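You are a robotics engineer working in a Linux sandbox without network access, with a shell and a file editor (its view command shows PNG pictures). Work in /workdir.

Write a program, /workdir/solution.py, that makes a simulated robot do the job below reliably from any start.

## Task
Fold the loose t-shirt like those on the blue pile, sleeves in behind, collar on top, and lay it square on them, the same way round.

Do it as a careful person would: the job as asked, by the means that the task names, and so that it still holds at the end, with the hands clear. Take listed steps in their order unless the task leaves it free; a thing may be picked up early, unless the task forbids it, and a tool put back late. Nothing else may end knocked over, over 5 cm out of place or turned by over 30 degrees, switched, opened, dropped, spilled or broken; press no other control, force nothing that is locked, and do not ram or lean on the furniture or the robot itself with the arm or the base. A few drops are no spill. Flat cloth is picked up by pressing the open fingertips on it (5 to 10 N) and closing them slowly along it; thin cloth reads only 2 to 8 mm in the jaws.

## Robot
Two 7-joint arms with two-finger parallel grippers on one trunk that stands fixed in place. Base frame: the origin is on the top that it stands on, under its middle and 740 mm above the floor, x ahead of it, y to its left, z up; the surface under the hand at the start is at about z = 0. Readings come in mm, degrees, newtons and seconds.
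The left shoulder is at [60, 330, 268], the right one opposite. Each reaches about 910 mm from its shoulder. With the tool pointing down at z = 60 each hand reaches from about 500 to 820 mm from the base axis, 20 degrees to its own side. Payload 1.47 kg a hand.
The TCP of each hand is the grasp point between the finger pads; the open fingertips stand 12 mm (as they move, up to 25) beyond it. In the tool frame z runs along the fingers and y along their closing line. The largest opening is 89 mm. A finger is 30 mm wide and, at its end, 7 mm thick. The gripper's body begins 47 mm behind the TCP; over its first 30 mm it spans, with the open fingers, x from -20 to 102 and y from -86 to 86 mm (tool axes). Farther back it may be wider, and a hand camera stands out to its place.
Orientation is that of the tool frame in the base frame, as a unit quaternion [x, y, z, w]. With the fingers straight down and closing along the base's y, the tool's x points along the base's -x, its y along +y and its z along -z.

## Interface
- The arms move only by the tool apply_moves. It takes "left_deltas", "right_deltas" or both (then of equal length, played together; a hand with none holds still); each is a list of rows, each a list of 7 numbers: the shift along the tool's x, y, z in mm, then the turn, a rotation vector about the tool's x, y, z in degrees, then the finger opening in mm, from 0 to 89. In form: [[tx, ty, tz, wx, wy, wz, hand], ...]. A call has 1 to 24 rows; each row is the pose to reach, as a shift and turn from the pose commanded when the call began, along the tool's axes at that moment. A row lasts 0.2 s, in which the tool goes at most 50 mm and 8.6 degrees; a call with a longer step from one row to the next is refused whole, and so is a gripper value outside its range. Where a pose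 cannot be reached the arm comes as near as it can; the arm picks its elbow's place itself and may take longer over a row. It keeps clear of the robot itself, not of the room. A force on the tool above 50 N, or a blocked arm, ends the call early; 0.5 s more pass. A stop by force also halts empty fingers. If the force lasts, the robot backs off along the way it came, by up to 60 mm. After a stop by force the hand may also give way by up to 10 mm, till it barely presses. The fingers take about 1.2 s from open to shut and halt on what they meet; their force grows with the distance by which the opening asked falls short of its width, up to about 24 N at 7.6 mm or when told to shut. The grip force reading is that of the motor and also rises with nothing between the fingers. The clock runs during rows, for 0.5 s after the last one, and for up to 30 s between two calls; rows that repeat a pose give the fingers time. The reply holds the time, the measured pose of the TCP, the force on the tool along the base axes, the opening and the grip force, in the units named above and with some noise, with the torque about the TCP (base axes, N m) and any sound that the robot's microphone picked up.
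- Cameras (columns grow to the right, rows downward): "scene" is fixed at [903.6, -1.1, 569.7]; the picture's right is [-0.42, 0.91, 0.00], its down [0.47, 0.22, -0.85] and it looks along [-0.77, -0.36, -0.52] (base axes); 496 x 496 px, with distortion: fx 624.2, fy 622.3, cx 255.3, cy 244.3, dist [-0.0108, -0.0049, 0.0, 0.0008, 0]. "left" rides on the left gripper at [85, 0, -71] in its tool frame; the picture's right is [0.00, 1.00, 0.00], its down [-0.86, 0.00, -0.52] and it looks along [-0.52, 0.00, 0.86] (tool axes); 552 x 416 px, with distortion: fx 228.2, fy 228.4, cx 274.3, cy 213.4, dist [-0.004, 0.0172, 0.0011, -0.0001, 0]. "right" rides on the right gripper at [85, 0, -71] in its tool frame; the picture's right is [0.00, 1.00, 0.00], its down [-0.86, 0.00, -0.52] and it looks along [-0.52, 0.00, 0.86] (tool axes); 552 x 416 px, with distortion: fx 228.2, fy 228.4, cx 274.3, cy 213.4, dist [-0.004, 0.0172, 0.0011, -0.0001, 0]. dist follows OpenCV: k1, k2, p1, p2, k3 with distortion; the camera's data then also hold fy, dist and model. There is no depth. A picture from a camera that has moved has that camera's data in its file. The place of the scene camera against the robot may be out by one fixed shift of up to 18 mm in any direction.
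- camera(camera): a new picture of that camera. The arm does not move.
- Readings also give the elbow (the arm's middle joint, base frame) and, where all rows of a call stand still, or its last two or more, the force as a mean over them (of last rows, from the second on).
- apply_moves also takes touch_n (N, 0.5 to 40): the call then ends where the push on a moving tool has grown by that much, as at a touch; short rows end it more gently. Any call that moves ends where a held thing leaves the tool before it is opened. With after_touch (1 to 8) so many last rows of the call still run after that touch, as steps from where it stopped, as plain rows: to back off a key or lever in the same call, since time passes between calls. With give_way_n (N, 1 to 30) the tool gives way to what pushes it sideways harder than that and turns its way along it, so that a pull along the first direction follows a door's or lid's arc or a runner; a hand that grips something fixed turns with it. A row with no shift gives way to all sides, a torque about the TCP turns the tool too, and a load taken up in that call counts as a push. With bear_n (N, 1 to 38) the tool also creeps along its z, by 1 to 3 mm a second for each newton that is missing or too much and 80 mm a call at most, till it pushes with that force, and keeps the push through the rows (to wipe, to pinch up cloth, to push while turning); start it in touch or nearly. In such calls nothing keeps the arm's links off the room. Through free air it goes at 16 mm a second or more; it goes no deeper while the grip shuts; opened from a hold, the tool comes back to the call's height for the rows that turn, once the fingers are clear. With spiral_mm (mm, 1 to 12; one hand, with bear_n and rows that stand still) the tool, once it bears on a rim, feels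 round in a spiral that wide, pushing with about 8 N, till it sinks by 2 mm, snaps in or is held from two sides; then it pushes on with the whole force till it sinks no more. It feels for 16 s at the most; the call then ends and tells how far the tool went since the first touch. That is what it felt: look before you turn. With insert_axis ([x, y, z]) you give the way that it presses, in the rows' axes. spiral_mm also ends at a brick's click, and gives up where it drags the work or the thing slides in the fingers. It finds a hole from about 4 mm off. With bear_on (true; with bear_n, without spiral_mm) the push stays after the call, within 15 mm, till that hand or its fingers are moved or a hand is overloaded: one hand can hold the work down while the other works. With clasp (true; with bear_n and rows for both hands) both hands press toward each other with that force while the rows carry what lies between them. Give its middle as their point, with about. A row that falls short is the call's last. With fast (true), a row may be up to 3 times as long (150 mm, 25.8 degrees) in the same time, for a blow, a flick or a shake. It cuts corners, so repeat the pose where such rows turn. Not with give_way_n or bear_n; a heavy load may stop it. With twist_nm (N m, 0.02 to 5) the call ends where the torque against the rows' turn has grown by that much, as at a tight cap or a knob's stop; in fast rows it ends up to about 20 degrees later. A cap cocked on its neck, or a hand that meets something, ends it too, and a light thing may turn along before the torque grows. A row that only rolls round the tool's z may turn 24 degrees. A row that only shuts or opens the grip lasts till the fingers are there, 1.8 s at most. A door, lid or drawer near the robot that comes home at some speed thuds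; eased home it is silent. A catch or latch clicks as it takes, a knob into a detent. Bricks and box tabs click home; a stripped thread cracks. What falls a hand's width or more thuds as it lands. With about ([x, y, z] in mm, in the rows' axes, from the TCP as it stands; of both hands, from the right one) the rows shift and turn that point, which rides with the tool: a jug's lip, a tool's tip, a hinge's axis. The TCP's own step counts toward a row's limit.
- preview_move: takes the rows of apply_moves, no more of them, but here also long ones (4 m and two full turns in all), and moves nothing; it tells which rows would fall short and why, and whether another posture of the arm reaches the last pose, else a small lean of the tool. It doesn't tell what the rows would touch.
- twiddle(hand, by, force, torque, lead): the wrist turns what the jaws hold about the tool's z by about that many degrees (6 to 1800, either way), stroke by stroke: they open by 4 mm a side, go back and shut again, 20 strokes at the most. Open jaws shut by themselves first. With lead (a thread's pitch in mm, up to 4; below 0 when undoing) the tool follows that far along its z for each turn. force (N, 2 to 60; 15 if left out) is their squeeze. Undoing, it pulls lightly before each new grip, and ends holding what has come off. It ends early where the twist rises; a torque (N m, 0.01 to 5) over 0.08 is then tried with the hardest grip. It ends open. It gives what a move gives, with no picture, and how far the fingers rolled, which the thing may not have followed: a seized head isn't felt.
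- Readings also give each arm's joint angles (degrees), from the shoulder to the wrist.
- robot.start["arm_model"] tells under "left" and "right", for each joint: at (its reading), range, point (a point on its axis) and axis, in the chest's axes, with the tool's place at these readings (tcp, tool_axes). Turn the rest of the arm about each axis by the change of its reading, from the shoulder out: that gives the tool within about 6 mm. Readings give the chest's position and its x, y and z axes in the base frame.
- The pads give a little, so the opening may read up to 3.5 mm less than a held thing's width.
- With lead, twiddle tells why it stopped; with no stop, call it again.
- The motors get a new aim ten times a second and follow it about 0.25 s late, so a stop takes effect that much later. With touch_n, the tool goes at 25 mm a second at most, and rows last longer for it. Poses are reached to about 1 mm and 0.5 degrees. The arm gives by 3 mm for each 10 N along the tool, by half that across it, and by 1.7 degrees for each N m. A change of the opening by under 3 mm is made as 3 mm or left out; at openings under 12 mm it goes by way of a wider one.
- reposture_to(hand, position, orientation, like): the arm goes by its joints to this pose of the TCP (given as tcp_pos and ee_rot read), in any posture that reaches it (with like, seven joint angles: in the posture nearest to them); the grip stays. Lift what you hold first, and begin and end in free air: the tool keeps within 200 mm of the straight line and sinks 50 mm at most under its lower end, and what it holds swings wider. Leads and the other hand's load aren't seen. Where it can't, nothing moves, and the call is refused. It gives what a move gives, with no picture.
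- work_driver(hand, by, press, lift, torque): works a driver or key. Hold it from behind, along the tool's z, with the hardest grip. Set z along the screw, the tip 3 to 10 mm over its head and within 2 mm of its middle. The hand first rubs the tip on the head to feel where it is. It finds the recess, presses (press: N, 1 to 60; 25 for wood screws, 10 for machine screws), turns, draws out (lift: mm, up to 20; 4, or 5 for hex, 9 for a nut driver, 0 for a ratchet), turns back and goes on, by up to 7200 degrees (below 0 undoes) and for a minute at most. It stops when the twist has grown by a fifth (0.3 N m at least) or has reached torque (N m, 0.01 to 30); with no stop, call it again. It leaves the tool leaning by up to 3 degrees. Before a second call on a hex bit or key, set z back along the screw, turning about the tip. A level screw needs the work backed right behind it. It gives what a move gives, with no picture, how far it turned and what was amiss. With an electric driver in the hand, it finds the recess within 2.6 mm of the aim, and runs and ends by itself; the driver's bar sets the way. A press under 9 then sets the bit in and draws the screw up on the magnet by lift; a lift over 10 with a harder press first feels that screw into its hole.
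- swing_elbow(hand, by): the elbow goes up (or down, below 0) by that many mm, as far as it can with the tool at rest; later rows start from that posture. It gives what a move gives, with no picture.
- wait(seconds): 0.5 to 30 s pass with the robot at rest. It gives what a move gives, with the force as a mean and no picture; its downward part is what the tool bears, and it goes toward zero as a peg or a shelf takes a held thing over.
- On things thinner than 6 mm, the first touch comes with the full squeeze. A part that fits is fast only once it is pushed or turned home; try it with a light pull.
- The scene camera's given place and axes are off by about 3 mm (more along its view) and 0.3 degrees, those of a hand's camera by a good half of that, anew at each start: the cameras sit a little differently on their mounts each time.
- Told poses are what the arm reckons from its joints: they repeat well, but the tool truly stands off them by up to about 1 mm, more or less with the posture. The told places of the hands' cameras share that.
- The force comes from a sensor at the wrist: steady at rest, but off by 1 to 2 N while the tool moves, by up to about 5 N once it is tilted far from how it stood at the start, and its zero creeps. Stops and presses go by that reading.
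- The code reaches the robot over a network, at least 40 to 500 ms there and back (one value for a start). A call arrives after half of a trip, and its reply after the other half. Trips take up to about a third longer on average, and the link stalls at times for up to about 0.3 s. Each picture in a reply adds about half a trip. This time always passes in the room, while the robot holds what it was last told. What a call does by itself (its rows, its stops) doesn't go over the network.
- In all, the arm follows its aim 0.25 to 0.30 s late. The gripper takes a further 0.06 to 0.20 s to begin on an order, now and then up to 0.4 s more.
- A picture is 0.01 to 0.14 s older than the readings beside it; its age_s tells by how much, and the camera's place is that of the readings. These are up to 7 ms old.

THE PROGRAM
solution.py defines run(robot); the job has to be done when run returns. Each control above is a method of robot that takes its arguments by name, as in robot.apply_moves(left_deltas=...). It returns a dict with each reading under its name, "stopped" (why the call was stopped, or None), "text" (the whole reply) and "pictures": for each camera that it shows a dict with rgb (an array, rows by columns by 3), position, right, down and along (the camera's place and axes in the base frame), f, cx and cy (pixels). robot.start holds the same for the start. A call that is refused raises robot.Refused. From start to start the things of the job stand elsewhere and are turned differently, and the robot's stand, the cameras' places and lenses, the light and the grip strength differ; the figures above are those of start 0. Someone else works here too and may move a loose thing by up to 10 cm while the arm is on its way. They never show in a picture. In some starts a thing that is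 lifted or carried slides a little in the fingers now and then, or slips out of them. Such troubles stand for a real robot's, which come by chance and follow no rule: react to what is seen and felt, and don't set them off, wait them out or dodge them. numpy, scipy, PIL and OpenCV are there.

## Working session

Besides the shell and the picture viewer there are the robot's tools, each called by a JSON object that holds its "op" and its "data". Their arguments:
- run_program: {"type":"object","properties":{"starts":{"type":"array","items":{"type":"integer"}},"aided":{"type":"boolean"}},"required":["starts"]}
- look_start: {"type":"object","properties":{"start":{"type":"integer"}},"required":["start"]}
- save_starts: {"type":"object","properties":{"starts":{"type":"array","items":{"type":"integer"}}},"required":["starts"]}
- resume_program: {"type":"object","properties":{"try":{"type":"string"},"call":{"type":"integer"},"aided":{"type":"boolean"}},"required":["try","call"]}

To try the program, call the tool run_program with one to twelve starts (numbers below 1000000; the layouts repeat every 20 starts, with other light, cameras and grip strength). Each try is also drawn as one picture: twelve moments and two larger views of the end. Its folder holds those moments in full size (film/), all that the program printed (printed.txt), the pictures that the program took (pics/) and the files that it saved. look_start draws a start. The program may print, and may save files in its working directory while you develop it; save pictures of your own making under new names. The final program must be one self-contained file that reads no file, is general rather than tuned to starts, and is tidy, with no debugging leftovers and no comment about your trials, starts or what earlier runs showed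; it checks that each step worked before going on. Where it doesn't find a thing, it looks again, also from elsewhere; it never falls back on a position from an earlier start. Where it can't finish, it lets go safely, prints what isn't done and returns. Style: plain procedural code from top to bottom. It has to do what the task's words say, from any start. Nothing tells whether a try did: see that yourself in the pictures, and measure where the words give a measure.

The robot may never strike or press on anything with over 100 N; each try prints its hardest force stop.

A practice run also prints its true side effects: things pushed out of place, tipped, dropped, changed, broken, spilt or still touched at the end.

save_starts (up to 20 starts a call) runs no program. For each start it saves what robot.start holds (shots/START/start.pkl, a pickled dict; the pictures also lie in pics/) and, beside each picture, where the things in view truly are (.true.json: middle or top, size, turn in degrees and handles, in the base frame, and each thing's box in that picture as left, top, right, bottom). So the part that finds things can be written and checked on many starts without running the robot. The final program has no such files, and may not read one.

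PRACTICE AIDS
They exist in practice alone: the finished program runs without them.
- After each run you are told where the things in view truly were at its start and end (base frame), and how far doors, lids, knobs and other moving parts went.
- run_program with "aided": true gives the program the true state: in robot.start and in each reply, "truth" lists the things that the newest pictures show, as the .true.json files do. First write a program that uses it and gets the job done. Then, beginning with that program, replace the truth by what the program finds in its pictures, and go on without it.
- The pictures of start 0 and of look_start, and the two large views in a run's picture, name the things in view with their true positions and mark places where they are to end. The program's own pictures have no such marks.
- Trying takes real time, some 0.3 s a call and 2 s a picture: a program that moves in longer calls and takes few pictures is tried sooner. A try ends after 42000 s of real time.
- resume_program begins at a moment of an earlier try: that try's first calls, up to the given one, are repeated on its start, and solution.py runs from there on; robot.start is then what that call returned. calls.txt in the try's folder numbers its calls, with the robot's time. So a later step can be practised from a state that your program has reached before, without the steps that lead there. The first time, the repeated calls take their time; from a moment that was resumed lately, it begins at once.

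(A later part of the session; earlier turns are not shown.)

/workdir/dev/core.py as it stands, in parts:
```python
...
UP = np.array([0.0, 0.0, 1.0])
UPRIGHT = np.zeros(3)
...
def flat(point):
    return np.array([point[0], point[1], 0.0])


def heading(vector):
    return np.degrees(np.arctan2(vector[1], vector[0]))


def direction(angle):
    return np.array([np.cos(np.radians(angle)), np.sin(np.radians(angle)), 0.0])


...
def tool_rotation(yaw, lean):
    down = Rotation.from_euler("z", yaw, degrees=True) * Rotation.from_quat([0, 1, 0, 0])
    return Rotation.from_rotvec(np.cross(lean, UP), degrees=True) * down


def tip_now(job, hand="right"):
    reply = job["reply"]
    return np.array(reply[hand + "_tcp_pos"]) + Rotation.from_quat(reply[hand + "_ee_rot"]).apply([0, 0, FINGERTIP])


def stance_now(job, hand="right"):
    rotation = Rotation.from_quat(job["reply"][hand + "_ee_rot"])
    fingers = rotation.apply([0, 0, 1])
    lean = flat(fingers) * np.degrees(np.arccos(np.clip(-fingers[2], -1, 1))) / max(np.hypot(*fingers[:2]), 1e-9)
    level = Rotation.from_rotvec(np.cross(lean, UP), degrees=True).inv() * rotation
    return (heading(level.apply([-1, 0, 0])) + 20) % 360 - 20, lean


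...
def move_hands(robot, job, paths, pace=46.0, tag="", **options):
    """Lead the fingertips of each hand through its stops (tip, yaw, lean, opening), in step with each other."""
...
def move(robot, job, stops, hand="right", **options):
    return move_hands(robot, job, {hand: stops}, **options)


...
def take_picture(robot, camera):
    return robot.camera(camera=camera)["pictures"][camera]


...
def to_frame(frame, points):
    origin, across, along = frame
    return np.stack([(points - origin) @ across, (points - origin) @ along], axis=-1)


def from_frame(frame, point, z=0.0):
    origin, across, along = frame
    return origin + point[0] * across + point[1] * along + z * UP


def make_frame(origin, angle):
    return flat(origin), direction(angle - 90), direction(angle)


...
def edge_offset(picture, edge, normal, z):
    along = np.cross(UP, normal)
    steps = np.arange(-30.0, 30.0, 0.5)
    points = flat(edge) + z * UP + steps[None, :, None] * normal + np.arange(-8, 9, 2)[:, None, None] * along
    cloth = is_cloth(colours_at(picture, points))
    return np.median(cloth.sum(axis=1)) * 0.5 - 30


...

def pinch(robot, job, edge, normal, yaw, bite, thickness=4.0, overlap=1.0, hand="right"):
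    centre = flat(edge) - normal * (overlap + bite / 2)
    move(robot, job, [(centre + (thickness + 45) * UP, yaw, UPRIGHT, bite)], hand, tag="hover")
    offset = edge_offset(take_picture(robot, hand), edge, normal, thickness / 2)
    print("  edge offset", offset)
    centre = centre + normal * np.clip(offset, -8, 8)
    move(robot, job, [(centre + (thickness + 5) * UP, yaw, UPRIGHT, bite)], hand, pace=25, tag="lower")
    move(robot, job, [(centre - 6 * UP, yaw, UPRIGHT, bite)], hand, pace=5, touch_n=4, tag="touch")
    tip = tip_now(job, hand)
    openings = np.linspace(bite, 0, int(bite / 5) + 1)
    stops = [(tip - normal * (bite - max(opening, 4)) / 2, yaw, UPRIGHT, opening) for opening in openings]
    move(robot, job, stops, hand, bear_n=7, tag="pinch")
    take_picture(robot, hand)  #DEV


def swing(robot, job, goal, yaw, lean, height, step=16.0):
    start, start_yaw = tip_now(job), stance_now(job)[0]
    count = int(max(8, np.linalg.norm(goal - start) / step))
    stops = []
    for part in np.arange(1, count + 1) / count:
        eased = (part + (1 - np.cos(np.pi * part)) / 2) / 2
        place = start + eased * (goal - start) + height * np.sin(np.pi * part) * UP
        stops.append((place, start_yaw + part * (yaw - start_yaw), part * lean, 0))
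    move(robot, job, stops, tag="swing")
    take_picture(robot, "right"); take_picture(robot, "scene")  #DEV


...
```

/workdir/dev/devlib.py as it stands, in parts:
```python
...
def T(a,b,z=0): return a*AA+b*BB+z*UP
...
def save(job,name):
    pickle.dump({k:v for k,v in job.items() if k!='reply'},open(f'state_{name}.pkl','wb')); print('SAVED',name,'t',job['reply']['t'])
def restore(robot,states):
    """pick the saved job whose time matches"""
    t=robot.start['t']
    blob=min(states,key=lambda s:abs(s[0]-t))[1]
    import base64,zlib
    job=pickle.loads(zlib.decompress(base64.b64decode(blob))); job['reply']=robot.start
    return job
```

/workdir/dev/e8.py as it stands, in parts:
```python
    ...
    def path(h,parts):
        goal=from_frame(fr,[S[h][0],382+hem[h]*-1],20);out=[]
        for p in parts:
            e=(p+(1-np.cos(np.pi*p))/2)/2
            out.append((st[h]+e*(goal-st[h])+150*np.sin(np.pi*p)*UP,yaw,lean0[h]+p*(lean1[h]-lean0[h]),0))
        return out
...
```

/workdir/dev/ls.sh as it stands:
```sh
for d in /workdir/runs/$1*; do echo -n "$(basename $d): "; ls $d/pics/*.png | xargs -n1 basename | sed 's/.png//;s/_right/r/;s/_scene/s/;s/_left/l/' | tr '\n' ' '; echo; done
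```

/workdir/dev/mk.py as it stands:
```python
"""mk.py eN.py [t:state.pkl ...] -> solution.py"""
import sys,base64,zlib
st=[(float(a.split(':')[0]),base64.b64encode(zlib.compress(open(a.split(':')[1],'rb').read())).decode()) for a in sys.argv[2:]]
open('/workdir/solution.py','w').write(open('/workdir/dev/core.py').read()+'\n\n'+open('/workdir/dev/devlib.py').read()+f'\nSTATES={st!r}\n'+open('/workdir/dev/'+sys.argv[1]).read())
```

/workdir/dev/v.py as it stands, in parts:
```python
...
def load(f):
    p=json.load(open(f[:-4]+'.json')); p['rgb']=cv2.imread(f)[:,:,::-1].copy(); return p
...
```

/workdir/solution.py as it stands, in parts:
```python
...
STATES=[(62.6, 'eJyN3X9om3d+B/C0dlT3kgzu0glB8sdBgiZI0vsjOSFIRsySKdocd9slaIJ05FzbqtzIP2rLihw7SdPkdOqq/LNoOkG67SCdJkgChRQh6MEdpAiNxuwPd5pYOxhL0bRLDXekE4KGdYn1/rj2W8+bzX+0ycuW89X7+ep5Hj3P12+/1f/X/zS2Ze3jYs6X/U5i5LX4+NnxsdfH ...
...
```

```bash
cd /workdir; head -12 runs/010_start13/printed.txt | cut -c1-200; sh dev/ls.sh 010; python3 dev/w.py 010:zR1 S2 S3 S4 S5 S-1 zR-1 L-1 cols=4
```

```text
above    t=66.1 r ab=(619,-11,4.2) Fz=-0.1 w=88.7 gf=0.1 q=[-8, 8, -9, 146, 3, 26, -56] eb=-142 
touch    t=67.7 r ab=(620,-11,-7.6) Fz=2.5 w=88.7 gf=0.9 q=[-8, 11, -9, 146, 4, 24, -57] eb=-134 True
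slide    t=70.5 r ab=(502,109,-8.3) Fz=3.7 w=89.1 gf=1.9 q=[8, 9, 0, 149, -1, 22, -34] eb=-114 
up       t=71.6 r ab=(502,109,50.9) Fz=-0.3 w=88.7 gf=0.1 q=[8, -2, 0, 148, 0, 34, -36] eb=-156 
look     t=74.6 r ab=(520,200,393.9) Fz=0.0 w=88.7 gf=0.0 q=[9, -10, 0, 100, 7, 81, -36] eb=-192 
## o=(498,-101) hd=42.5 fit=1.8 v=-11..428  15:-100/99 65:-100/97 115:-99/94 165:-97/92 215:-96/90 265:-92/95 315:-86/104 365:-79/110 415:-70/83
SAVED slid t 74.6
{'right': np.float64(75.36996874859445), 'left': np.float64(-76.40162010268868)} {'right': np.float64(-1.9025250673805127), 'left': np.float64(-9.959290563412702)}
hover    t=79.4 r ab=(576,-86,50.7) Fz=0.0 w=32.3 gf=0.1 q=[-20, -13, -6, 159, -2, 33, 22] eb=-201 
  edge offset 1.0
lower    t=80.6 r ab=(573,-91,11.2) Fz=-0.1 w=32.3 gf=0.0 q=[-20, -5, -7, 161, -2, 24, 23] eb=-185 
touch    t=82.0 r ab=(575,-89,5.3) Fz=2.0 w=32.3 gf=0.2 q=[-20, -3, -7, 160, -1, 22, 22] eb=-181 True
010_start13: 051s 059r 060s 062r 067r 071l 076l 077s 079s 080r 081l 083s 084r 085l 087s 088r 089l 094r 095s 
```

View /workdir/dev/v.png

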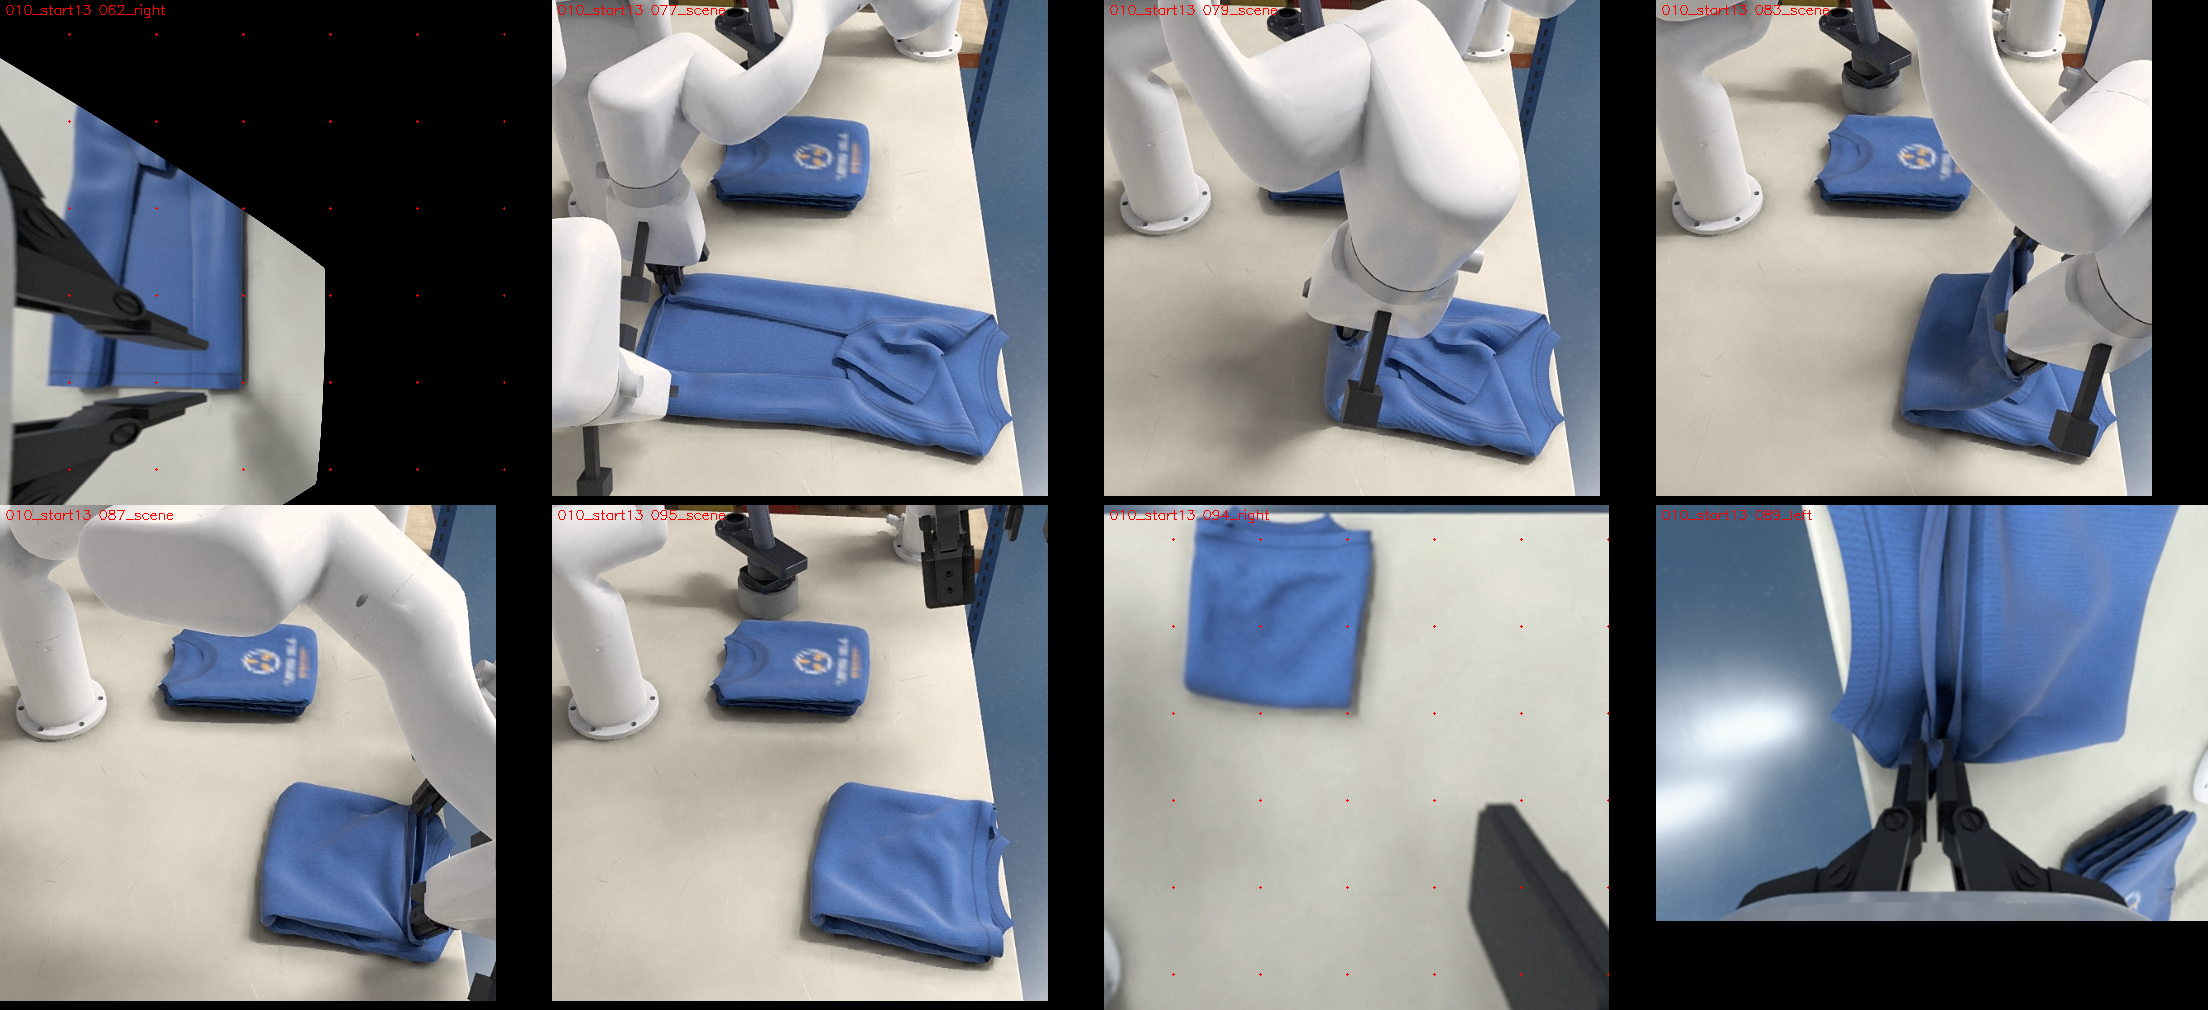

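```bash
cd /workdir && python3 - <<'E'
import pickle,numpy as np,json
import sys; sys.path.insert(0,'dev')
A=np.array([1,-1])/2**.5; B=np.array([1,1])/2**.5
for s in range(20):
    t=json.load(open(f'shots/{s}/pics/000_scene.true.json'))
    t=t if isinstance(t,list) else t.get('things',t)
    p=sorted([x for x in t if x['name'].startswith('folded')],key=lambda x:-x['centre'][2])
    c=np.array(p[0]['centre'][:2]);hd=np.radians(p[0]['yaw']-90);v=np.array([np.cos(hd),np.sin(hd)]);u=np.array([v[1],-v[0]])
    R=c-115*v+70*u;L=c-115*v-70*u
    c2=np.array(p[1]['centre'][:2])-c
    sh=[x for x in t if x['name']=='blue t-shirt'][0]
    print(s,'pile',round(c@A),round(c@B),'hd',p[0]['yaw']-90,'R',round(R@A),round(R@B),'dist',round(np.linalg.norm(R-[60,-330])),'L',round(L@A),round(L@B),'dpost',round(np.linalg.norm(L)),'lower',round(c2@u),round(c2@v),p[1]['yaw']-p[0]['yaw'],'amax',round(max((c+sx*95*u+sy*115*v)@A for sx in(-1,1) for sy in (-1,1))),p[0]['size'],len(p))
E
```

```text
0 pile 184 51 hd 46.0 R 256 -63 dist 130 L 116 -65 dpost 133 lower -8 -12 -2.0 amax 281 [189.0, 229.0, 21.0] 2
1 pile 197 102 hd 23.0 R 218 -31 dist 170 L 89 21 dpost 91 lower -4 -8 -3.0 amax 328 [189.0, 229.0, 21.0] 2
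2 pile 194 88 hd 67.0 R 302 7 dist 200 L 172 -45 dpost 178 lower -7 -11 -3.0 amax 325 [189.0, 229.0, 21.0] 2Traceback (most recent call last):
  File "<stdin>", line 8, in <module>
IndexError: list index out of range
```

```bash
cd /workdir && python3 - <<'E'
import pickle,numpy as np,json,glob
A=np.array([1,-1])/2**.5; B=np.array([1,1])/2**.5
for s in range(20):
    things={}
    for f in glob.glob(f'shots/{s}/pics/*.true.json'):
        t=json.load(open(f)); t=t if isinstance(t,list) else t.get('things',t)
        for x in t: things[(x['name'],tuple(x['centre']))]=x
    t=list(things.values())
    p=sorted([x for x in t if x['name'].startswith('folded')],key=lambda x:-x['centre'][2])
    if len(p)<2: print(s,[ (x['name'],x['centre']) for x in t]); continue
    c=np.array(p[0]['centre'][:2]);hd=np.radians(p[0]['yaw']-90);v=np.array([np.cos(hd),np.sin(hd)]);u=np.array([v[1],-v[0]])
    R=c-115*v+70*u;L=c-115*v-70*u
    c2=np.array(p[1]['centre'][:2])-c
    print(s,'pile',round(c@A),round(c@B),'hd',p[0]['yaw']-90,'R',round(R@A),round(R@B),'dist',round(np.linalg.norm(R-[60,-330])),'L',round(L@A),round(L@B),'dpost',round(np.linalg.norm(L)),'lower',round(c2@u),round(c2@v),p[1]['yaw']-p[0]['yaw'],'amax',round(max((c+sx*95*u+sy*115*v)@A for sx in(-1,1) for sy in (-1,1))),p[0]['size'],len(p),len(t))
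E
```

```text
0 pile 184 51 hd 46.0 R 256 -63 dist 130 L 116 -65 dpost 133 lower -8 -12 -2.0 amax 281 [189.0, 229.0, 21.0] 2 3
1 pile 197 102 hd 23.0 R 218 -31 dist 170 L 89 21 dpost 91 lower -4 -8 -3.0 amax 328 [189.0, 229.0, 21.0] 2 3
2 pile 194 88 hd 67.0 R 302 7 dist 200 L 172 -45 dpost 178 lower -7 -11 -3.0 amax 325 [189.0, 229.0, 21.0] 2 3
3 [('blue t-shirt', [444.0, -403.0, 2.0])]
4 pile 200 88 hd 55.0 R 289 -13 dist 179 L 151 -37 dpost 156 lower -2 -13 -2.0 amax 314 [189.0, 229.0, 21.0] 2 3
5 pile 187 107 hd 51.0 R 268 0 dist 191 L 129 -14 dpost 130 lower -5 -13 -3.0 amax 293 [189.0, 229.0, 21.0] 2 3
6 pile 202 109 hd 62.0 R 303 19 dist 212 L 169 -22 dpost 170 lower -4 -12 -3.0 amax 327 [189.0, 229.0, 21.0] 2 3
7 pile 173 66 hd 53.0 R 258 -38 dist 154 L 119 -57 dpost 132 lower -3 -13 -3.0 amax 283 [189.0, 229.0, 21.0] 2 3
8 pile 203 83 hd 60.0 R 300 -10 dist 182 L 165 -46 dpost 172 lower -2 -13 -3.0 amax 324 [189.0, 229.0, 21.0] 2 3
9 pile 209 86 hd 33.0 R 254 -41 dist 152 L 117 -12 dpost 118 lower -12 -10 -3.0 amax 326 [189.0, 229.0, 21.0] 2 3
10 pile 206 113 hd 50.0 R 286 5 dist 196 L 147 -8 dpost 147 lower -5 -14 -2.0 amax 311 [189.0, 229.0, 21.0] 2 3
11 pile 187 127 hd 53.0 R 273 22 dist 213 L 134 3 dpost 134 lower -3 -13 -2.0 amax 297 [189.0, 229.0, 21.0] 2 3
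12 pile 190 156 hd 52.0 R 273 50 dist 241 L 134 33 dpost 138 lower -3 -14 -2.0 amax 298 [189.0, 229.0, 21.0] 2 3
13 pile 190 58 hd 44.0 R 257 -58 dist 134 L 118 -56 dpost 130 lower -9 -11 -3.0 amax 286 [189.0, 229.0, 21.0] 2 3
14 pile 199 117 hd 32.0 R 242 -10 dist 184 L 105 21 dpost 107 lower -10 -10 -3.0 amax 318 [189.0, 229.0, 21.0] 2 3
15 pile 199 78 hd 44.0 R 267 -38 dist 153 L 127 -35 dpost 132 lower -9 -11 -3.0 amax 296 [189.0, 229.0, 21.0] 2 3
16 pile 192 121 hd 57.0 R 284 23 dist 214 L 147 -6 dpost 147 lower -2 -13 -3.0 amax 308 [189.0, 229.0, 21.0] 2 3
17 pile 191 137 hd 36.0 R 242 13 dist 206 L 104 35 dpost 109 lower -14 -11 -2.0 amax 303 [189.0, 229.0, 21.0] 2 3
18 pile 202 85 hd 66.0 R 309 3 dist 196 L 178 -48 dpost 184 lower -7 -11 -3.0 amax 332 [189.0, 229.0, 21.0] 2 3
19 pile 219 35 hd 40.0 R 279 -85 dist 106 L 139 -73 dpost 157 lower -13 -10 -2.0 amax 324 [189.0, 229.0, 21.0] 2 3
```

```bash
cd /workdir && cat > dev/e9.py <<'E'
def run(robot):
    t0=time.time()
    job={'reply':robot.start}
    move(robot,job,[(np.array([430.,330,330]),60,UPRIGHT,89)],hand='left',tag='park')
    job['reply']=robot.reposture_to(hand='right',position=T(615,150,420).tolist(),orientation=tool_rotation(225,12*BB).as_quat().tolist(),like=[-3,-3,0,95,8,82,-48])
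    side={'left':-1,'right':1};out={'left':14,'right':9}
    def both(fr,y,z,lean,x=68):
        o,u,v=fr
        return {h:(from_frame(fr,[side[h]*x,y],z),heading(v)+90,-lean*v-side[h]*out[h]*u,0) for h in side}
    def go(*stops,tag=''):
        move_hands(robot,job,{h:[s[h] for s in stops] for h in side},tag=tag)
        for h in side:
            e=np.linalg.norm(tip_now(job,h)-stops[-1][h][0])
            if e>4: print('   SHORT',h,e,[l for l in job['reply']['text'].split('\n') if 'hand ' in l or 'row' in l])
    home=make_frame(T(500,105),44)
    move(robot,job,[(both(home,20,40,0)['right'])],tag='R')
    for a,b,hd in [(219,35,40),(197,102,23),(194,88,67),(190,156,52)]:
        print('=====',a,b,hd)
        job['reply']=robot.reposture_to(hand='left',position=T(330,200,250).tolist(),orientation=tool_rotation(135,UPRIGHT).as_quat().tolist(),like=[45,15,0,100,0,85,5])
        move(robot,job,[(both(home,20,40,0)['left'])],hand='left',tag='L')
        pile=make_frame(T(a,b),hd)
        go(both(home,60,290,30),tag='lift')
        go(both(pile,-20,300,60),tag='over')
        go(both(pile,-115,285,68),tag='edge')
        take_picture(robot,'scene')
        go(both(pile,-95,240,68),both(pile,-40,190,62),tag='lay')
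        go(both(pile,40,120,50),both(pile,95,70,35),tag='lay')
        take_picture(robot,'scene')
        go(both(pile,140,170,35),tag='off')
        move_hands(robot,job,{'right':[both(home,20,170,0)['right'],both(home,20,40,0)['right']],'left':[(T(150,300,250),135,UPRIGHT,0)]*2},tag='back')
    print(time.time()-t0)
E
python3 dev/mk.py e9.py
```

```text
(no output)
```

{"op": "run_program", "data": {"starts": [19]}}

```text
start 19: the program ran to its end; ended at 99 s after 47 calls; force stops 0; side effects: none; picture: runs/011_start19/film.png
truly, at the start (base frame, mm): blue t-shirt middle [448.0, -438.0, 2.0], its own corners (two of the hem, then the upper outer ends) [[360.0, -710.0, 2.0], [163.0, -441.0, 2.0], [391.0, -167.0, 3.0], [690.0, -574.0, 3.0]], the middle of its top edge [612.0, -318.0, 2.0], 100% lying open; folded blue t-shirt middle [180.0, -130.0, 31.0], turned 130.0 degrees; folded blue t-shirt middle [164.0, -127.0, 10.0], turned 128.0 degrees
truly, at the end (base frame, mm): blue t-shirt middle [448.0, -438.0, 2.0], its own corners (two of the hem, then the upper outer ends) [[360.0, -710.0, 2.0], [163.0, -441.0, 2.0], [391.0, -167.0, 3.0], [690.0, -574.0, 3.0]], the middle of its top edge [612.0, -318.0, 2.0], 100% lying open; folded blue t-shirt middle [180.0, -130.0, 31.0], turned 130.0 degrees; folded blue t-shirt middle [164.0, -127.0, 10.0], turned 128.0 degrees
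 
edge     t=67.0 l ab=(174,-44,285.5) Fz=0.2 w=0.0 gf=18.2 q=[44, -35, 35, 154, 121, 38, -38] eb=245 
edge     t=67.0 r ab=(299,8,284.7) Fz=-0.2 w=0.0 gf=22.7 q=[43, 6, 8, 114, -10, 129, 74] eb=-110 
lay      t=69.3 l ab=(146,24,189.4) Fz=0.3 w=0.0 gf=17.7 q=[42, -36, 33, 167, 122, 42, -48] eb=241 
lay      t=69.3 r ab=(272,75,190.3) Fz=-0.1 w=0.0 gf=22.6 q=[47, 20, 6, 107, -7, 116, 78] eb=-43 
lay      t=72.4 l ab=(95,151,70.5) Fz=0.2 w=0.0 gf=18.0 q=[106, -31, -39, 168, 126, -4, -85] eb=392 
lay      t=72.4 r ab=(222,202,70.5) Fz=0.0 w=0.0 gf=22.9 q=[46, 29, 7, 102, -3, 85, 78] eb=-5 
off      t=74.5 l ab=(79,192,170.3) Fz=0.4 w=0.0 gf=17.8 q=[114, -63, -42, 159, 134, -42, -98] eb=516 
off      t=74.5 r ab=(205,244,168.9) Fz=-0.1 w=0.0 gf=22.3 q=[48, 31, 8, 82, -2, 103, 79] eb=2 
back     t=78.3 r ab=(567,124,40.9) Fz=0.0 w=0.0 gf=22.7 q=[15, 13, -16, 130, 14, 45, 35] eb=-99 
back     t=78.3 l ab=(150,300,249.0) Fz=0.2 w=0.0 gf=17.7 q=[152, -43, -76, 110, 139, -85, -139] eb=440 
===== 190 156 52
L        t=84.6 l ab=(431,126,38.9) Fz=0.2 w=0.0 gf=18.5 q=[59, 35, 0, 101, -6, 31, 18] eb=225 
lift     t=86.5 l ab=(432,165,291.0) Fz=0.5 w=0.0 gf=18.2 q=[31, 18, 17, 89, 28, 62, -11] eb=296 
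lift     t=86.5 r ab=(569,163,291.0) Fz=-0.1 w=0.0 gf=23.2 q=[21, 28, -15, 67, -4, 116, 51] eb=-31 
over     t=88.5 l ab=(126,127,300.2) Fz=0.1 w=0.0 gf=18.2 q=[28, -46, 3, 158, 67, 75, -31] eb=223 
over     t=88.5 r ab=(260,145,300.1) Fz=0.2 w=0.0 gf=22.7 q=[50, 28, -6, 75, 4, 138, 82] eb=-6 
edge     t=90.0 l ab=(136,33,285.3) Fz=-0.2 w=0.0 gf=17.7 q=[38, -40, 14, 161, 90, 66, -38] eb=244 
edge     t=90.0 r ab=(271,50,284.6) Fz=-0.1 w=0.0 gf=23.3 q=[51, 15, -6, 102, 1, 132, 82] eb=-66 
lay      t=92.3 l ab=(127,108,190.1) Fz=0.0 w=0.0 gf=18.3 q=[30, -31, 8, 166, 81, 66, -54] eb=242 
lay      t=92.3 r ab=(263,125,190.6) Fz=-0.2 w=0.0 gf=22.6 q=[50, 30, -5, 92, 3, 121, 82] eb=-1 
lay      t=94.0 l ab=(111,242,70.1) Fz=0.1 w=0.0 gf=18.7 q=[21, -21, 9, 168, 66, 45, -62] eb=245 
lay      t=94.0 r ab=(246,259,70.2) Fz=0.0 w=0.0 gf=23.4 q=[49, 38, -4, 86, 7, 92, 81] eb=32 
off      t=95.5 l ab=(106,286,169.8) Fz=0.2 w=0.0 gf=17.8 q=[12, -36, 2, 161, 44, 65, -47] eb=202 
off      t=95.5 r ab=(240,302,169.7) Fz=-0.3 w=0.0 gf=22.9 q=[48, 43, -4, 61, 7, 111, 83] eb=48 
back     t=99.3 r ab=(567,124,40.0) Fz=0.1 w=0.0 gf=22.8 q=[24, 14, -24, 130, 17, 45, 33] eb=-92 
back     t=99.3 l ab=(150,300,250.1) Fz=0.2 w=0.0 gf=18.3 q=[8, -30, 27, 134, 14, 74, -18] eb=191 
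67.81160926818848
```

```bash
cd /workdir && cut -c1-300 runs/011_start19/printed.txt; python3 dev/w.py 011:S1 S2 S3 S4 S5 S6 cols=3
```

```text
park     t=3.4 l ab=(71,538,330.9) Fz=0.3 w=88.9 gf=0.1 q=[20, -22, -16, 117, -6, 84, -114] eb=262 
R        t=11.1 r ab=(568,125,38.9) Fz=0.2 w=0.0 gf=23.0 q=[-2, 13, 1, 130, 9, 44, 38] eb=-112 
===== 219 35 40
L        t=17.4 l ab=(432,127,40.0) Fz=0.2 w=0.0 gf=18.3 q=[59, 35, 0, 101, -6, 31, 19] eb=225 
lift     t=20.1 l ab=(434,166,289.9) Fz=0.0 w=0.0 gf=17.7 q=[30, 19, 17, 89, 28, 62, -11] eb=296 
lift     t=20.1 r ab=(570,164,289.7) Fz=0.1 w=0.0 gf=22.8 q=[10, 28, 2, 66, -10, 116, 56] eb=-42 
over     t=23.1 l ab=(149,23,300.3) Fz=-0.1 w=0.0 gf=18.0 q=[36, -30, 15, 147, 76, 71, -35] eb=246 
over     t=23.1 r ab=(285,9,300.0) Fz=-0.1 w=0.0 gf=22.4 q=[24, 0, 12, 113, 5, 128, 86] eb=-141 
edge     t=24.3 l ab=(140,-74,284.8) Fz=-0.4 w=0.0 gf=17.9 q=[43, -23, 24, 148, 96, 62, -42] eb=252 
edge     t=24.3 r ab=(277,-86,285.5) Fz=0.0 w=0.0 gf=22.9 q=[24, -11, 11, 132, 4, 128, 84] eb=-193 
lay      t=26.7 l ab=(149,1,190.5) Fz=-0.1 w=0.0 gf=18.1 q=[37, -15, 21, 153, 89, 62, -56] eb=253 
lay      t=26.7 r ab=(283,-9,190.3) Fz=-0.2 w=0.0 gf=22.6 q=[24, 5, 12, 127, 4, 110, 86] eb=-114 
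lay      t=28.7 l ab=(159,136,70.0) Fz=-0.1 w=0.0 gf=18.4 q=[31, -8, 21, 156, 73, 39, -60] eb=259 
lay      t=28.7 r ab=(295,124,70.2) Fz=0.3 w=0.0 gf=23.0 q=[24, 15, 12, 124, 4, 77, 85] eb=-71 
off      t=30.2 l ab=(164,180,170.6) Fz=-0.1 w=0.0 gf=18.0 q=[24, -24, 14, 152, 53, 58, -45] eb=238 
off      t=30.2 r ab=(299,169,170.4) Fz=0.2 w=0.0 gf=23.1 q=[25, 14, 13, 107, 4, 95, 87] eb=-75 
back     t=32.8 r ab=(570,122,39.1) Fz=0.2 w=0.0 gf=23.0 q=[4, 13, -5, 130, 10, 45, 38] eb=-107 
back     t=32.8 l ab=(150,300,249.9) Fz=0.1 w=0.0 gf=18.4 q=[12, -30, 24, 134, 12, 73, -15] eb=202 
===== 197 102 23
L        t=37.6 l ab=(432,127,39.5) Fz=0.0 w=0.0 gf=18.5 q=[59, 35, 0, 101, -7, 31, 19] eb=226 
lift     t=40.2 l ab=(433,166,290.3) Fz=0.0 w=0.0 gf=17.5 q=[30, 18, 17, 89, 28, 62, -11] eb=297 
lift     t=40.2 r ab=(569,164,288.5) Fz=0.0 w=0.0 gf=22.8 q=[13, 28, -3, 66, -8, 116, 54] eb=-37 
over     t=43.2 l ab=(127,109,298.7) Fz=0.1 w=0.0 gf=18.5 q=[24, -18, 9, 137, 57, 95, -49] eb=253 
over     t=43.2 r ab=(253,56,299.9) Fz=0.1 w=0.0 gf=22.7 q=[28, 5, 3, 108, 18, 126, 101] eb=-118 
edge     t=45.2 l ab=(91,21,285.1) Fz=0.1 w=0.0 gf=18.4 q=[30, -22, 15, 147, 72, 90, -50] eb=246 
edge     t=45.2 r ab=(217,-30,284.5) Fz=0.1 w=0.0 gf=22.3 q=[28, -6, 4, 128, 20, 124, 100] eb=-170 
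lay      t=47.6 l ab=(118,89,190.0) Fz=0.0 w=0.0 gf=18.0 q=[25, -8, 12, 146, 61, 82, -63] eb=269 
lay      t=47.6 r ab=(245,39,191.5) Fz=-0.2 w=0.0 gf=23.0 q=[28, 10, 4, 121, 16, 110, 96] eb=-93 
lay      t=50.1 l ab=(170,217,70.8) Fz=0.0 w=0.0 gf=17.5 q=[23, 1, 11, 144, 47, 54, -69] eb=288 
lay      t=50.1 r ab=(296,165,70.2) Fz=0.1 w=0.0 gf=22.9 q=[29, 19, 4, 118, 13, 77, 92] eb=-52 
off      t=52.3 l ab=(186,257,169.3) Fz=0.0 w=0.0 gf=18.3 q=[19, -6, 7, 135, 38, 71, -61] eb=279 
off      t=52.3 r ab=(313,207,169.9) Fz=0.1 w=0.0 gf=22.7 q=[28, 19, 3, 100, 12, 95, 96] eb=-52 
back     t=54.8 r ab=(568,122,39.7) Fz=0.0 w=0.0 gf=22.3 q=[8, 13, -10, 130, 12, 44, 36] eb=-104 
back     t=54.8 l ab=(150,301,250.4) Fz=0.0 w=0.0 gf=18.7 q=[15, -29, 21, 134, 11, 73, -14] eb=211 
===== 194 88 67
L        t=59.5 l ab=(432,126,41.3) Fz=0.1 w=0.0 gf=18.0 q=[59, 35, 0, 101, -7, 31, 19] eb=225 
lift     t=62.2 l ab=(433,166,288.7) Fz=0.0 w=0.0 gf=18.1 q=[30, 18, 17, 89, 28, 62, -12] eb=297 
lift     t=62.2 r ab=(569,163,289.2) Fz=0.1 w=0.0 gf=22.5 q=[17, 27, -8, 67, -7, 115, 53] eb=-37 
over     t=65.0 l ab=(139,43,301.3) Fz=0.2 w=0.0 gf=18.0 q=[46, -55, 21, 164, 86, 44, -12] eb=263 
over     t=65.0 r ab=(265,95,301.5) Fz=-0.2 w=0.0 gf=22.8 q=[45, 17, 9, 92, -7, 132, 76] eb=-57 
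edge     t=67.0 l ab=(174,-44,285.5) Fz=0.2 w=0.0 gf=18.2 q=[44, -35, 35, 154, 121, 38, -38] eb=245 
edge     t=67.0 r ab=(299,8,284.7) Fz=-0.2 w=0.0 gf=22.7 q=[43, 6, 8, 114, -10, 129, 74] eb=-110 
lay      t=69.3 l ab=(146,24,189.4) Fz=0.3 w=0.0 gf=17.7 q=[42, -36, 33, 167, 122, 42, -48] eb=241 
lay      t=69.3 r ab=(272,75,190.3) Fz=-0.1 w=0.0 gf=22.6 q=[47, 20, 6, 107, -7, 116, 78] eb=-43 
lay      t=72.4 l ab=(95,151,70.5) Fz=0.2 w=0.0 gf=18.0 q=[106, -31, -39, 168, 126, -4, -85] eb=392 
lay      t=72.4 r ab=(222,202,70.5) Fz=0.0 w=0.0 gf=22.9 q=[46, 29, 7, 102, -3, 85, 78] eb=-5 
off      t=74.5 l ab=(79,192,170.3) Fz=0.4 w=0.0 gf=17.8 q=[114, -63, -42, 159, 134, -42, -98] eb=516 
off      t=74.5 r ab=(205,244,168.9) Fz=-0.1 w=0.0 gf=22.3 q=[48, 31, 8, 82, -2, 103, 79] eb=2 
back     t=78.3 r ab=(567,124,40.9) Fz=0.0 w=0.0 gf=22.7 q=[15, 13, -16, 130, 14, 45, 35] eb=-99 
back     t=78.3 l ab=(150,300,249.0) Fz=0.2 w=0.0 gf=17.7 q=[152, -43, -76, 110, 139, -85, -139] eb=440 
===== 190 156 52
L        t=84.6 l ab=(431,126,38.9) Fz=0.2 w=0.0 gf=18.5 q=[59, 35, 0, 101, -6, 31, 18] eb=225 
lift     t=86.5 l ab=(432,165,291.0) Fz=0.5 w=0.0 gf=18.2 q=[31, 18, 17, 89, 28, 62, -11] eb=296 
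lift     t=86.5 r ab=(569,163,291.0) Fz=-0.1 w=0.0 gf=23.2 q=[21, 28, -15, 67, -4, 116, 51] eb=-31 
over     t=88.5 l ab=(126,127,300.2) Fz=0.1 w=0.0 gf=18.2 q=[28, -46, 3, 158, 67, 75, -31] eb=223 
over     t=88.5 r ab=(260,145,300.1) Fz=0.2 w=0.0 gf=22.7 q=[50, 28, -6, 75, 4, 138, 82] eb=-6 
edge     t=90.0 l ab=(136,33,285.3) Fz=-0.2 w=0.0 gf=17.7 q=[38, -40, 14, 161, 90, 66, -38] eb=244 
edge     t=90.0 r ab=(271,50,284.6) Fz=-0.1 w=0.0 gf=23.3 q=[51, 15, -6, 102, 1, 132, 82] eb=-66 
lay      t=92.3 l ab=(127,108,190.1) Fz=0.0 w=0.0 gf=18.3 q=[30, -31, 8, 166, 81, 66, -54] eb=242 
lay      t=92.3 r ab=(263,125,190.6) Fz=-0.2 w=0.0 gf=22.6 q=[50, 30, -5, 92, 3, 121, 82] eb=-1 
lay      t=94.0 l ab=(111,242,70.1) Fz=0.1 w=0.0 gf=18.7 q=[21, -21, 9, 168, 66, 45, -62] eb=245 
lay      t=94.0 r ab=(246,259,70.2) Fz=0.0 w=0.0 gf=23.4 q=[49, 38, -4, 86, 7, 92, 81] eb=32 
off      t=95.5 l ab=(106,286,169.8) Fz=0.2 w=0.0 gf=17.8 q=[12, -36, 2, 161, 44, 65, -47] eb=202 
off      t=95.5 r ab=(240,302,169.7) Fz=-0.3 w=0.0 gf=22.9 q=[48, 43, -4, 61, 7, 111, 83] eb=48 
back     t=99.3 r ab=(567,124,40.0) Fz=0.1 w=0.0 gf=22.8 q=[24, 14, -24, 130, 17, 45, 33] eb=-92 
back     t=99.3 l ab=(150,300,250.1) Fz=0.2 w=0.0 gf=18.3 q=[8, -30, 27, 134, 14, 74, -18] eb=191 
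67.81160926818848
```

View /workdir/dev/v.png

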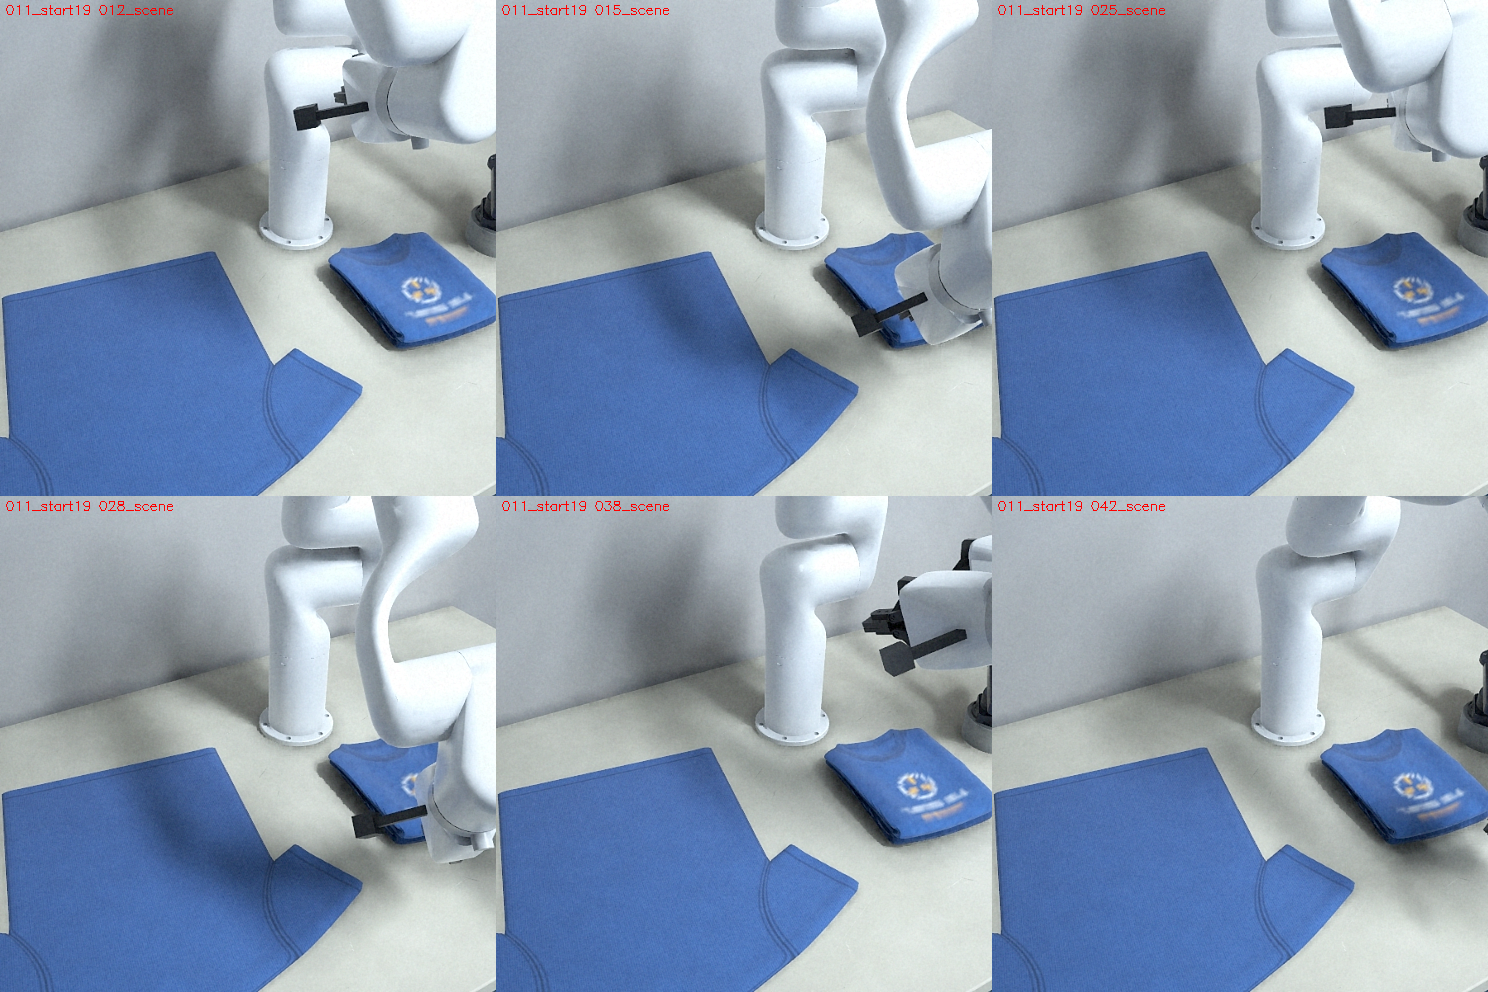

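```bash
cd /workdir && tail -3 runs/010_start13/calls.txt; python3 - <<'E'
s=open('/workdir/dev/core.py').read()
a=s.index('def pinch('); b=s.index('def swing(')
s=s[:a]+'''def pinch(robot, job, edge, normal, yaw, bite, thickness=4.0, overlap=1.0, hand="right", scoop=0.0):
    centre = flat(edge) - normal * (overlap + bite / 2)
    lean = -scoop * normal
    move(robot, job, [(centre + (thickness + 45) * UP, yaw, lean, bite)], hand, tag="hover")
    offset = edge_offset(take_picture(robot, hand), edge, normal, thickness / 2)
    print("  edge offset", offset)
    centre = centre + normal * np.clip(offset, -8, 8)
    move(robot, job, [(centre + (thickness + 5) * UP, yaw, lean, bite)], hand, pace=25, tag="lower")
    move(robot, job, [(centre - 6 * UP, yaw, lean, bite)], hand, pace=5, touch_n=4, tag="touch")
    tip = tip_now(job, hand)
    inward = np.sin(np.radians(scoop)) * UP - np.cos(np.radians(scoop)) * normal
    openings = np.linspace(bite, 0, int(bite / 5) + 1)
    stops = [(tip + inward * (bite - max(opening, 4)) / 2, yaw, lean, opening) for opening in openings]
    move(robot, job, stops, hand, bear_n=7, tag="pinch")
    take_picture(robot, hand)  #DEV


'''+s[b:]
s+='''

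def release_both(robot, job, way, opening=30):
    """Open with the lower fingers at rest and draw back along the fingers."""
    paths = {}
    for hand in ("left", "right"):
        tip, (yaw, lean) = tip_now(job, hand), stance_now(job, hand)
        _, closing, fingers = tool_rotation(yaw, lean).as_matrix().T
        lift = closing * np.sign(closing[2]) * opening / 2
        paths[hand] = [(tip + lift / 2, yaw, lean, opening / 2), (tip + lift, yaw, lean, opening),
                       (tip + lift - 25 * fingers + 8 * way, yaw, lean, opening), (tip + lift - 80 * fingers, yaw, lean, opening)]
    move_hands(robot, job, paths, pace=14, tag="release")
'''
open('/workdir/dev/core.py','w').write(s)
E
cat > dev/e10.py <<'E'
def run(robot):
    t0=time.time()
    job=restore(robot,STATES);shirt=job['shirt']
    fr=shirt['frame'];o,u,v=fr;yaw=heading(v)+90
    L=to_frame(fr,shirt['outline']); row=L[np.abs(L[:,1]-260)<3,0]
    us={'right':row.max()-28,'left':row.min()+28}
    fold={h:L[(np.abs(L[:,0]-x)<10)&(L[:,1]<300),1].mean() for h,x in us.items()}
    print(us,fold)
    bite=40
    job['reply']=robot.reposture_to(hand='left',position=T(250,280,280).tolist(),orientation=tool_rotation(135,UPRIGHT).as_quat().tolist(),like=[35,0,0,110,0,85,5])
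    pinch(robot,job,from_frame(fr,[us['right'],fold['right']]),-v,yaw,bite,18,overlap=-2,scoop=12)
    move(robot,job,[(tip_now(job)+8*UP,yaw,-12*u+6*v,0),(tip_now(job)+10*UP,yaw,-28*u,0)],tag='room')
    pinch(robot,job,from_frame(fr,[us['left'],fold['left']]),-v,yaw,bite,18,overlap=-2,hand='left',scoop=12)
    save(job,'held2')
    take_picture(robot,'scene')
    half=(us['right']-us['left'])/2
    side={'left':-1,'right':1};out={'left':6,'right':17}
    def both(fr,y,z,lean):
        o,u,v=fr
        return {h:(from_frame(fr,[side[h]*half,y],z),heading(v)+90,-lean*v-side[h]*out[h]*u,0) for h in side}
    def go(*stops,**k):
        move_hands(robot,job,{h:[s[h] for s in stops] for h in side},**k)
    def snaps():
        take_picture(robot,'scene');take_picture(robot,'right');take_picture(robot,'left')
    home=make_frame((tip_now(job)+tip_now(job,'left'))/2,heading(v))
    p=job['pile'];pile=make_frame(np.array(p['centre']),p['yaw']-90)
    go(both(home,10,80,5),both(home,50,190,20),both(home,60,275,35),pace=22,tag='lift');snaps()
    go(both(pile,-60,280,55),both(pile,-112,270,58),pace=30,tag='over');snaps()
    go(both(pile,-112,230,58),both(pile,-75,190,56),pace=14,tag='lay');snaps()
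    go(both(pile,0,130,48),both(pile,50,88,42),both(pile,80,60,40),pace=14,tag='lay');snaps()
    release_both(robot,job,pile[2])
    move(robot,job,[(T(100,400,300),135,UPRIGHT,32)],hand='left',tag='Laway')
    move(robot,job,[(T(215,130,300),150,-20*direction(150),89)],tag='pile')
    take_picture(robot,'right');take_picture(robot,'scene')
    save(job,'laid')
    print(time.time()-t0)
E
python3 dev/mk.py e10.py 118:runs/010_start13/state_half.pkl
```

```text
77 118.3 s apply_moves
78 118.4 s camera
79 118.9 s camera
```

{"op": "resume_program", "data": {"try": "010_start13", "call": 79, "aided": true}}

```text
start 13: the program ran to its end; ended at 166 s after 36 calls; force stops 0; side effects: none; picture: runs/012_start13/film.png
truly, at the start (base frame, mm): blue t-shirt middle [441.0, -434.0, 2.0], its own corners (two of the hem, then the upper outer ends) [[358.0, -707.0, 2.0], [156.0, -441.0, 2.0], [380.0, -164.0, 3.0], [685.0, -565.0, 3.0]], the middle of its top edge [603.0, -311.0, 2.0], 100% lying open; folded blue t-shirt middle [175.0, -93.0, 31.0], turned 134.0 degrees; folded blue t-shirt middle [161.0, -94.0, 10.0], turned 131.0 degrees
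truly, at the end (base frame, mm): blue t-shirt middle [188.0, -87.0, 56.0], its own corners (two of the hem, then the upper outer ends) [[172.0, -199.0, 52.0], [93.0, -101.0, 56.0], [192.0, -144.0, 48.0], [131.0, -106.0, 73.0]], the middle of its top edge [98.0, -162.0, 43.0], 28% lying open; folded blue t-shirt middle [175.0, -93.0, 31.0], turned 134.0 degrees; folded blue t-shirt middle [161.0, -94.0, 10.0], turned 131.0 degrees
{'right': np.float64(69.47487958101223), 'left': np.float64(-66.15358537346945)} {'right': np.float64(212.62851367406725), 'left': np.float64(223.03477292236002)}
hover    t=125.2 r ab=(579,130,62.7) Fz=0.0 w=40.1 gf=0.1 q=[-12, 3, 12, 142, 18, 27, 30] eb=-146 
  edge offset 2.0
lower    t=126.5 r ab=(578,127,23.8) Fz=0.2 w=40.1 gf=0.0 q=[-12, 9, 12, 144, 19, 20, 28] eb=-129 
touch    t=128.2 r ab=(579,127,5.3) Fz=2.0 w=40.5 gf=0.3 q=[-16, 13, 16, 143, 17, 16, 29] eb=-123 True
pinch    t=131.2 r ab=(580,146,9.2) Fz=7.6 w=9.9 gf=27.2 q=[-14, 14, 15, 140, 15, 18, 32] eb=-117 
room     t=133.1 r ab=(579,146,17.2) Fz=4.6 w=9.2 gf=24.6 q=[-17, 31, 12, 109, 13, 63, 33] eb=-90 
hover    t=135.9 l ab=(442,143,64.0) Fz=0.0 w=40.5 gf=0.1 q=[57, 46, 6, 73, -18, 66, 23] eb=219 
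  edge offset 1.5
lower    t=137.9 l ab=(442,140,22.1) Fz=0.4 w=40.5 gf=0.0 q=[57, 50, 6, 74, -18, 61, 25] eb=216 
touch    t=139.8 l ab=(444,140,5.1) Fz=2.2 w=40.5 gf=0.0 q=[57, 52, 6, 73, -19, 60, 25] eb=215 True
pinch    t=142.2 l ab=(445,157,8.9) Fz=5.8 w=8.8 gf=27.6 q=[56, 50, 6, 76, -19, 58, 24] eb=223 
SAVED held2 t 142.2
lift     t=146.3 l ab=(446,214,270.5) Fz=-0.5 w=7.5 gf=25.6 q=[19, 33, 27, 72, 21, 76, -9] eb=342 
lift     t=146.3 r ab=(581,207,254.9) Fz=-0.8 w=8.5 gf=22.5 q=[8, 58, 7, 22, -10, 136, 55] eb=35 
over     t=150.8 l ab=(121,-54,270.0) Fz=-0.3 w=7.5 gf=25.4 q=[26, -34, 38, 148, 87, 70, -27] eb=202 
over     t=150.8 r ab=(254,-55,270.0) Fz=-1.1 w=8.2 gf=21.2 q=[20, -13, 16, 131, 10, 122, 80] eb=-199 
lay      t=153.4 l ab=(121,-16,190.1) Fz=0.0 w=7.5 gf=26.3 q=[22, -26, 40, 154, 88, 65, -41] eb=208 
lay      t=153.4 r ab=(256,-17,190.1) Fz=-0.6 w=8.2 gf=21.4 q=[20, -1, 17, 132, 9, 107, 81] eb=-142 
lay      t=157.6 l ab=(123,139,59.9) Fz=0.3 w=7.5 gf=25.6 q=[10, -10, 38, 159, 71, 49, -57] eb=244 
lay      t=157.6 r ab=(260,137,59.9) Fz=0.5 w=8.2 gf=21.8 q=[22, 24, 17, 116, 7, 82, 83] eb=-33 
release  t=160.6 l ab=(115,179,131.1) Fz=-0.1 w=29.6 gf=0.1 q=[4, -26, 30, 158, 59, 68, -50] eb=198 
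release  t=160.6 r ab=(283,175,128.2) Fz=-0.8 w=29.9 gf=0.2 q=[22, 24, 16, 103, 6, 95, 83] eb=-33 
Laway    t=162.7 l ab=(100,400,299.6) Fz=0.2 w=32.3 gf=0.0 q=[-12, -36, 24, 130, 14, 84, -38] eb=153 
pile     t=165.1 r ab=(214,130,299.4) Fz=-0.1 w=88.7 gf=0.0 q=[32, -34, 30, 130, -4, 80, 89] eb=-309 
SAVED laid t 165.1
545.2657067775726
```

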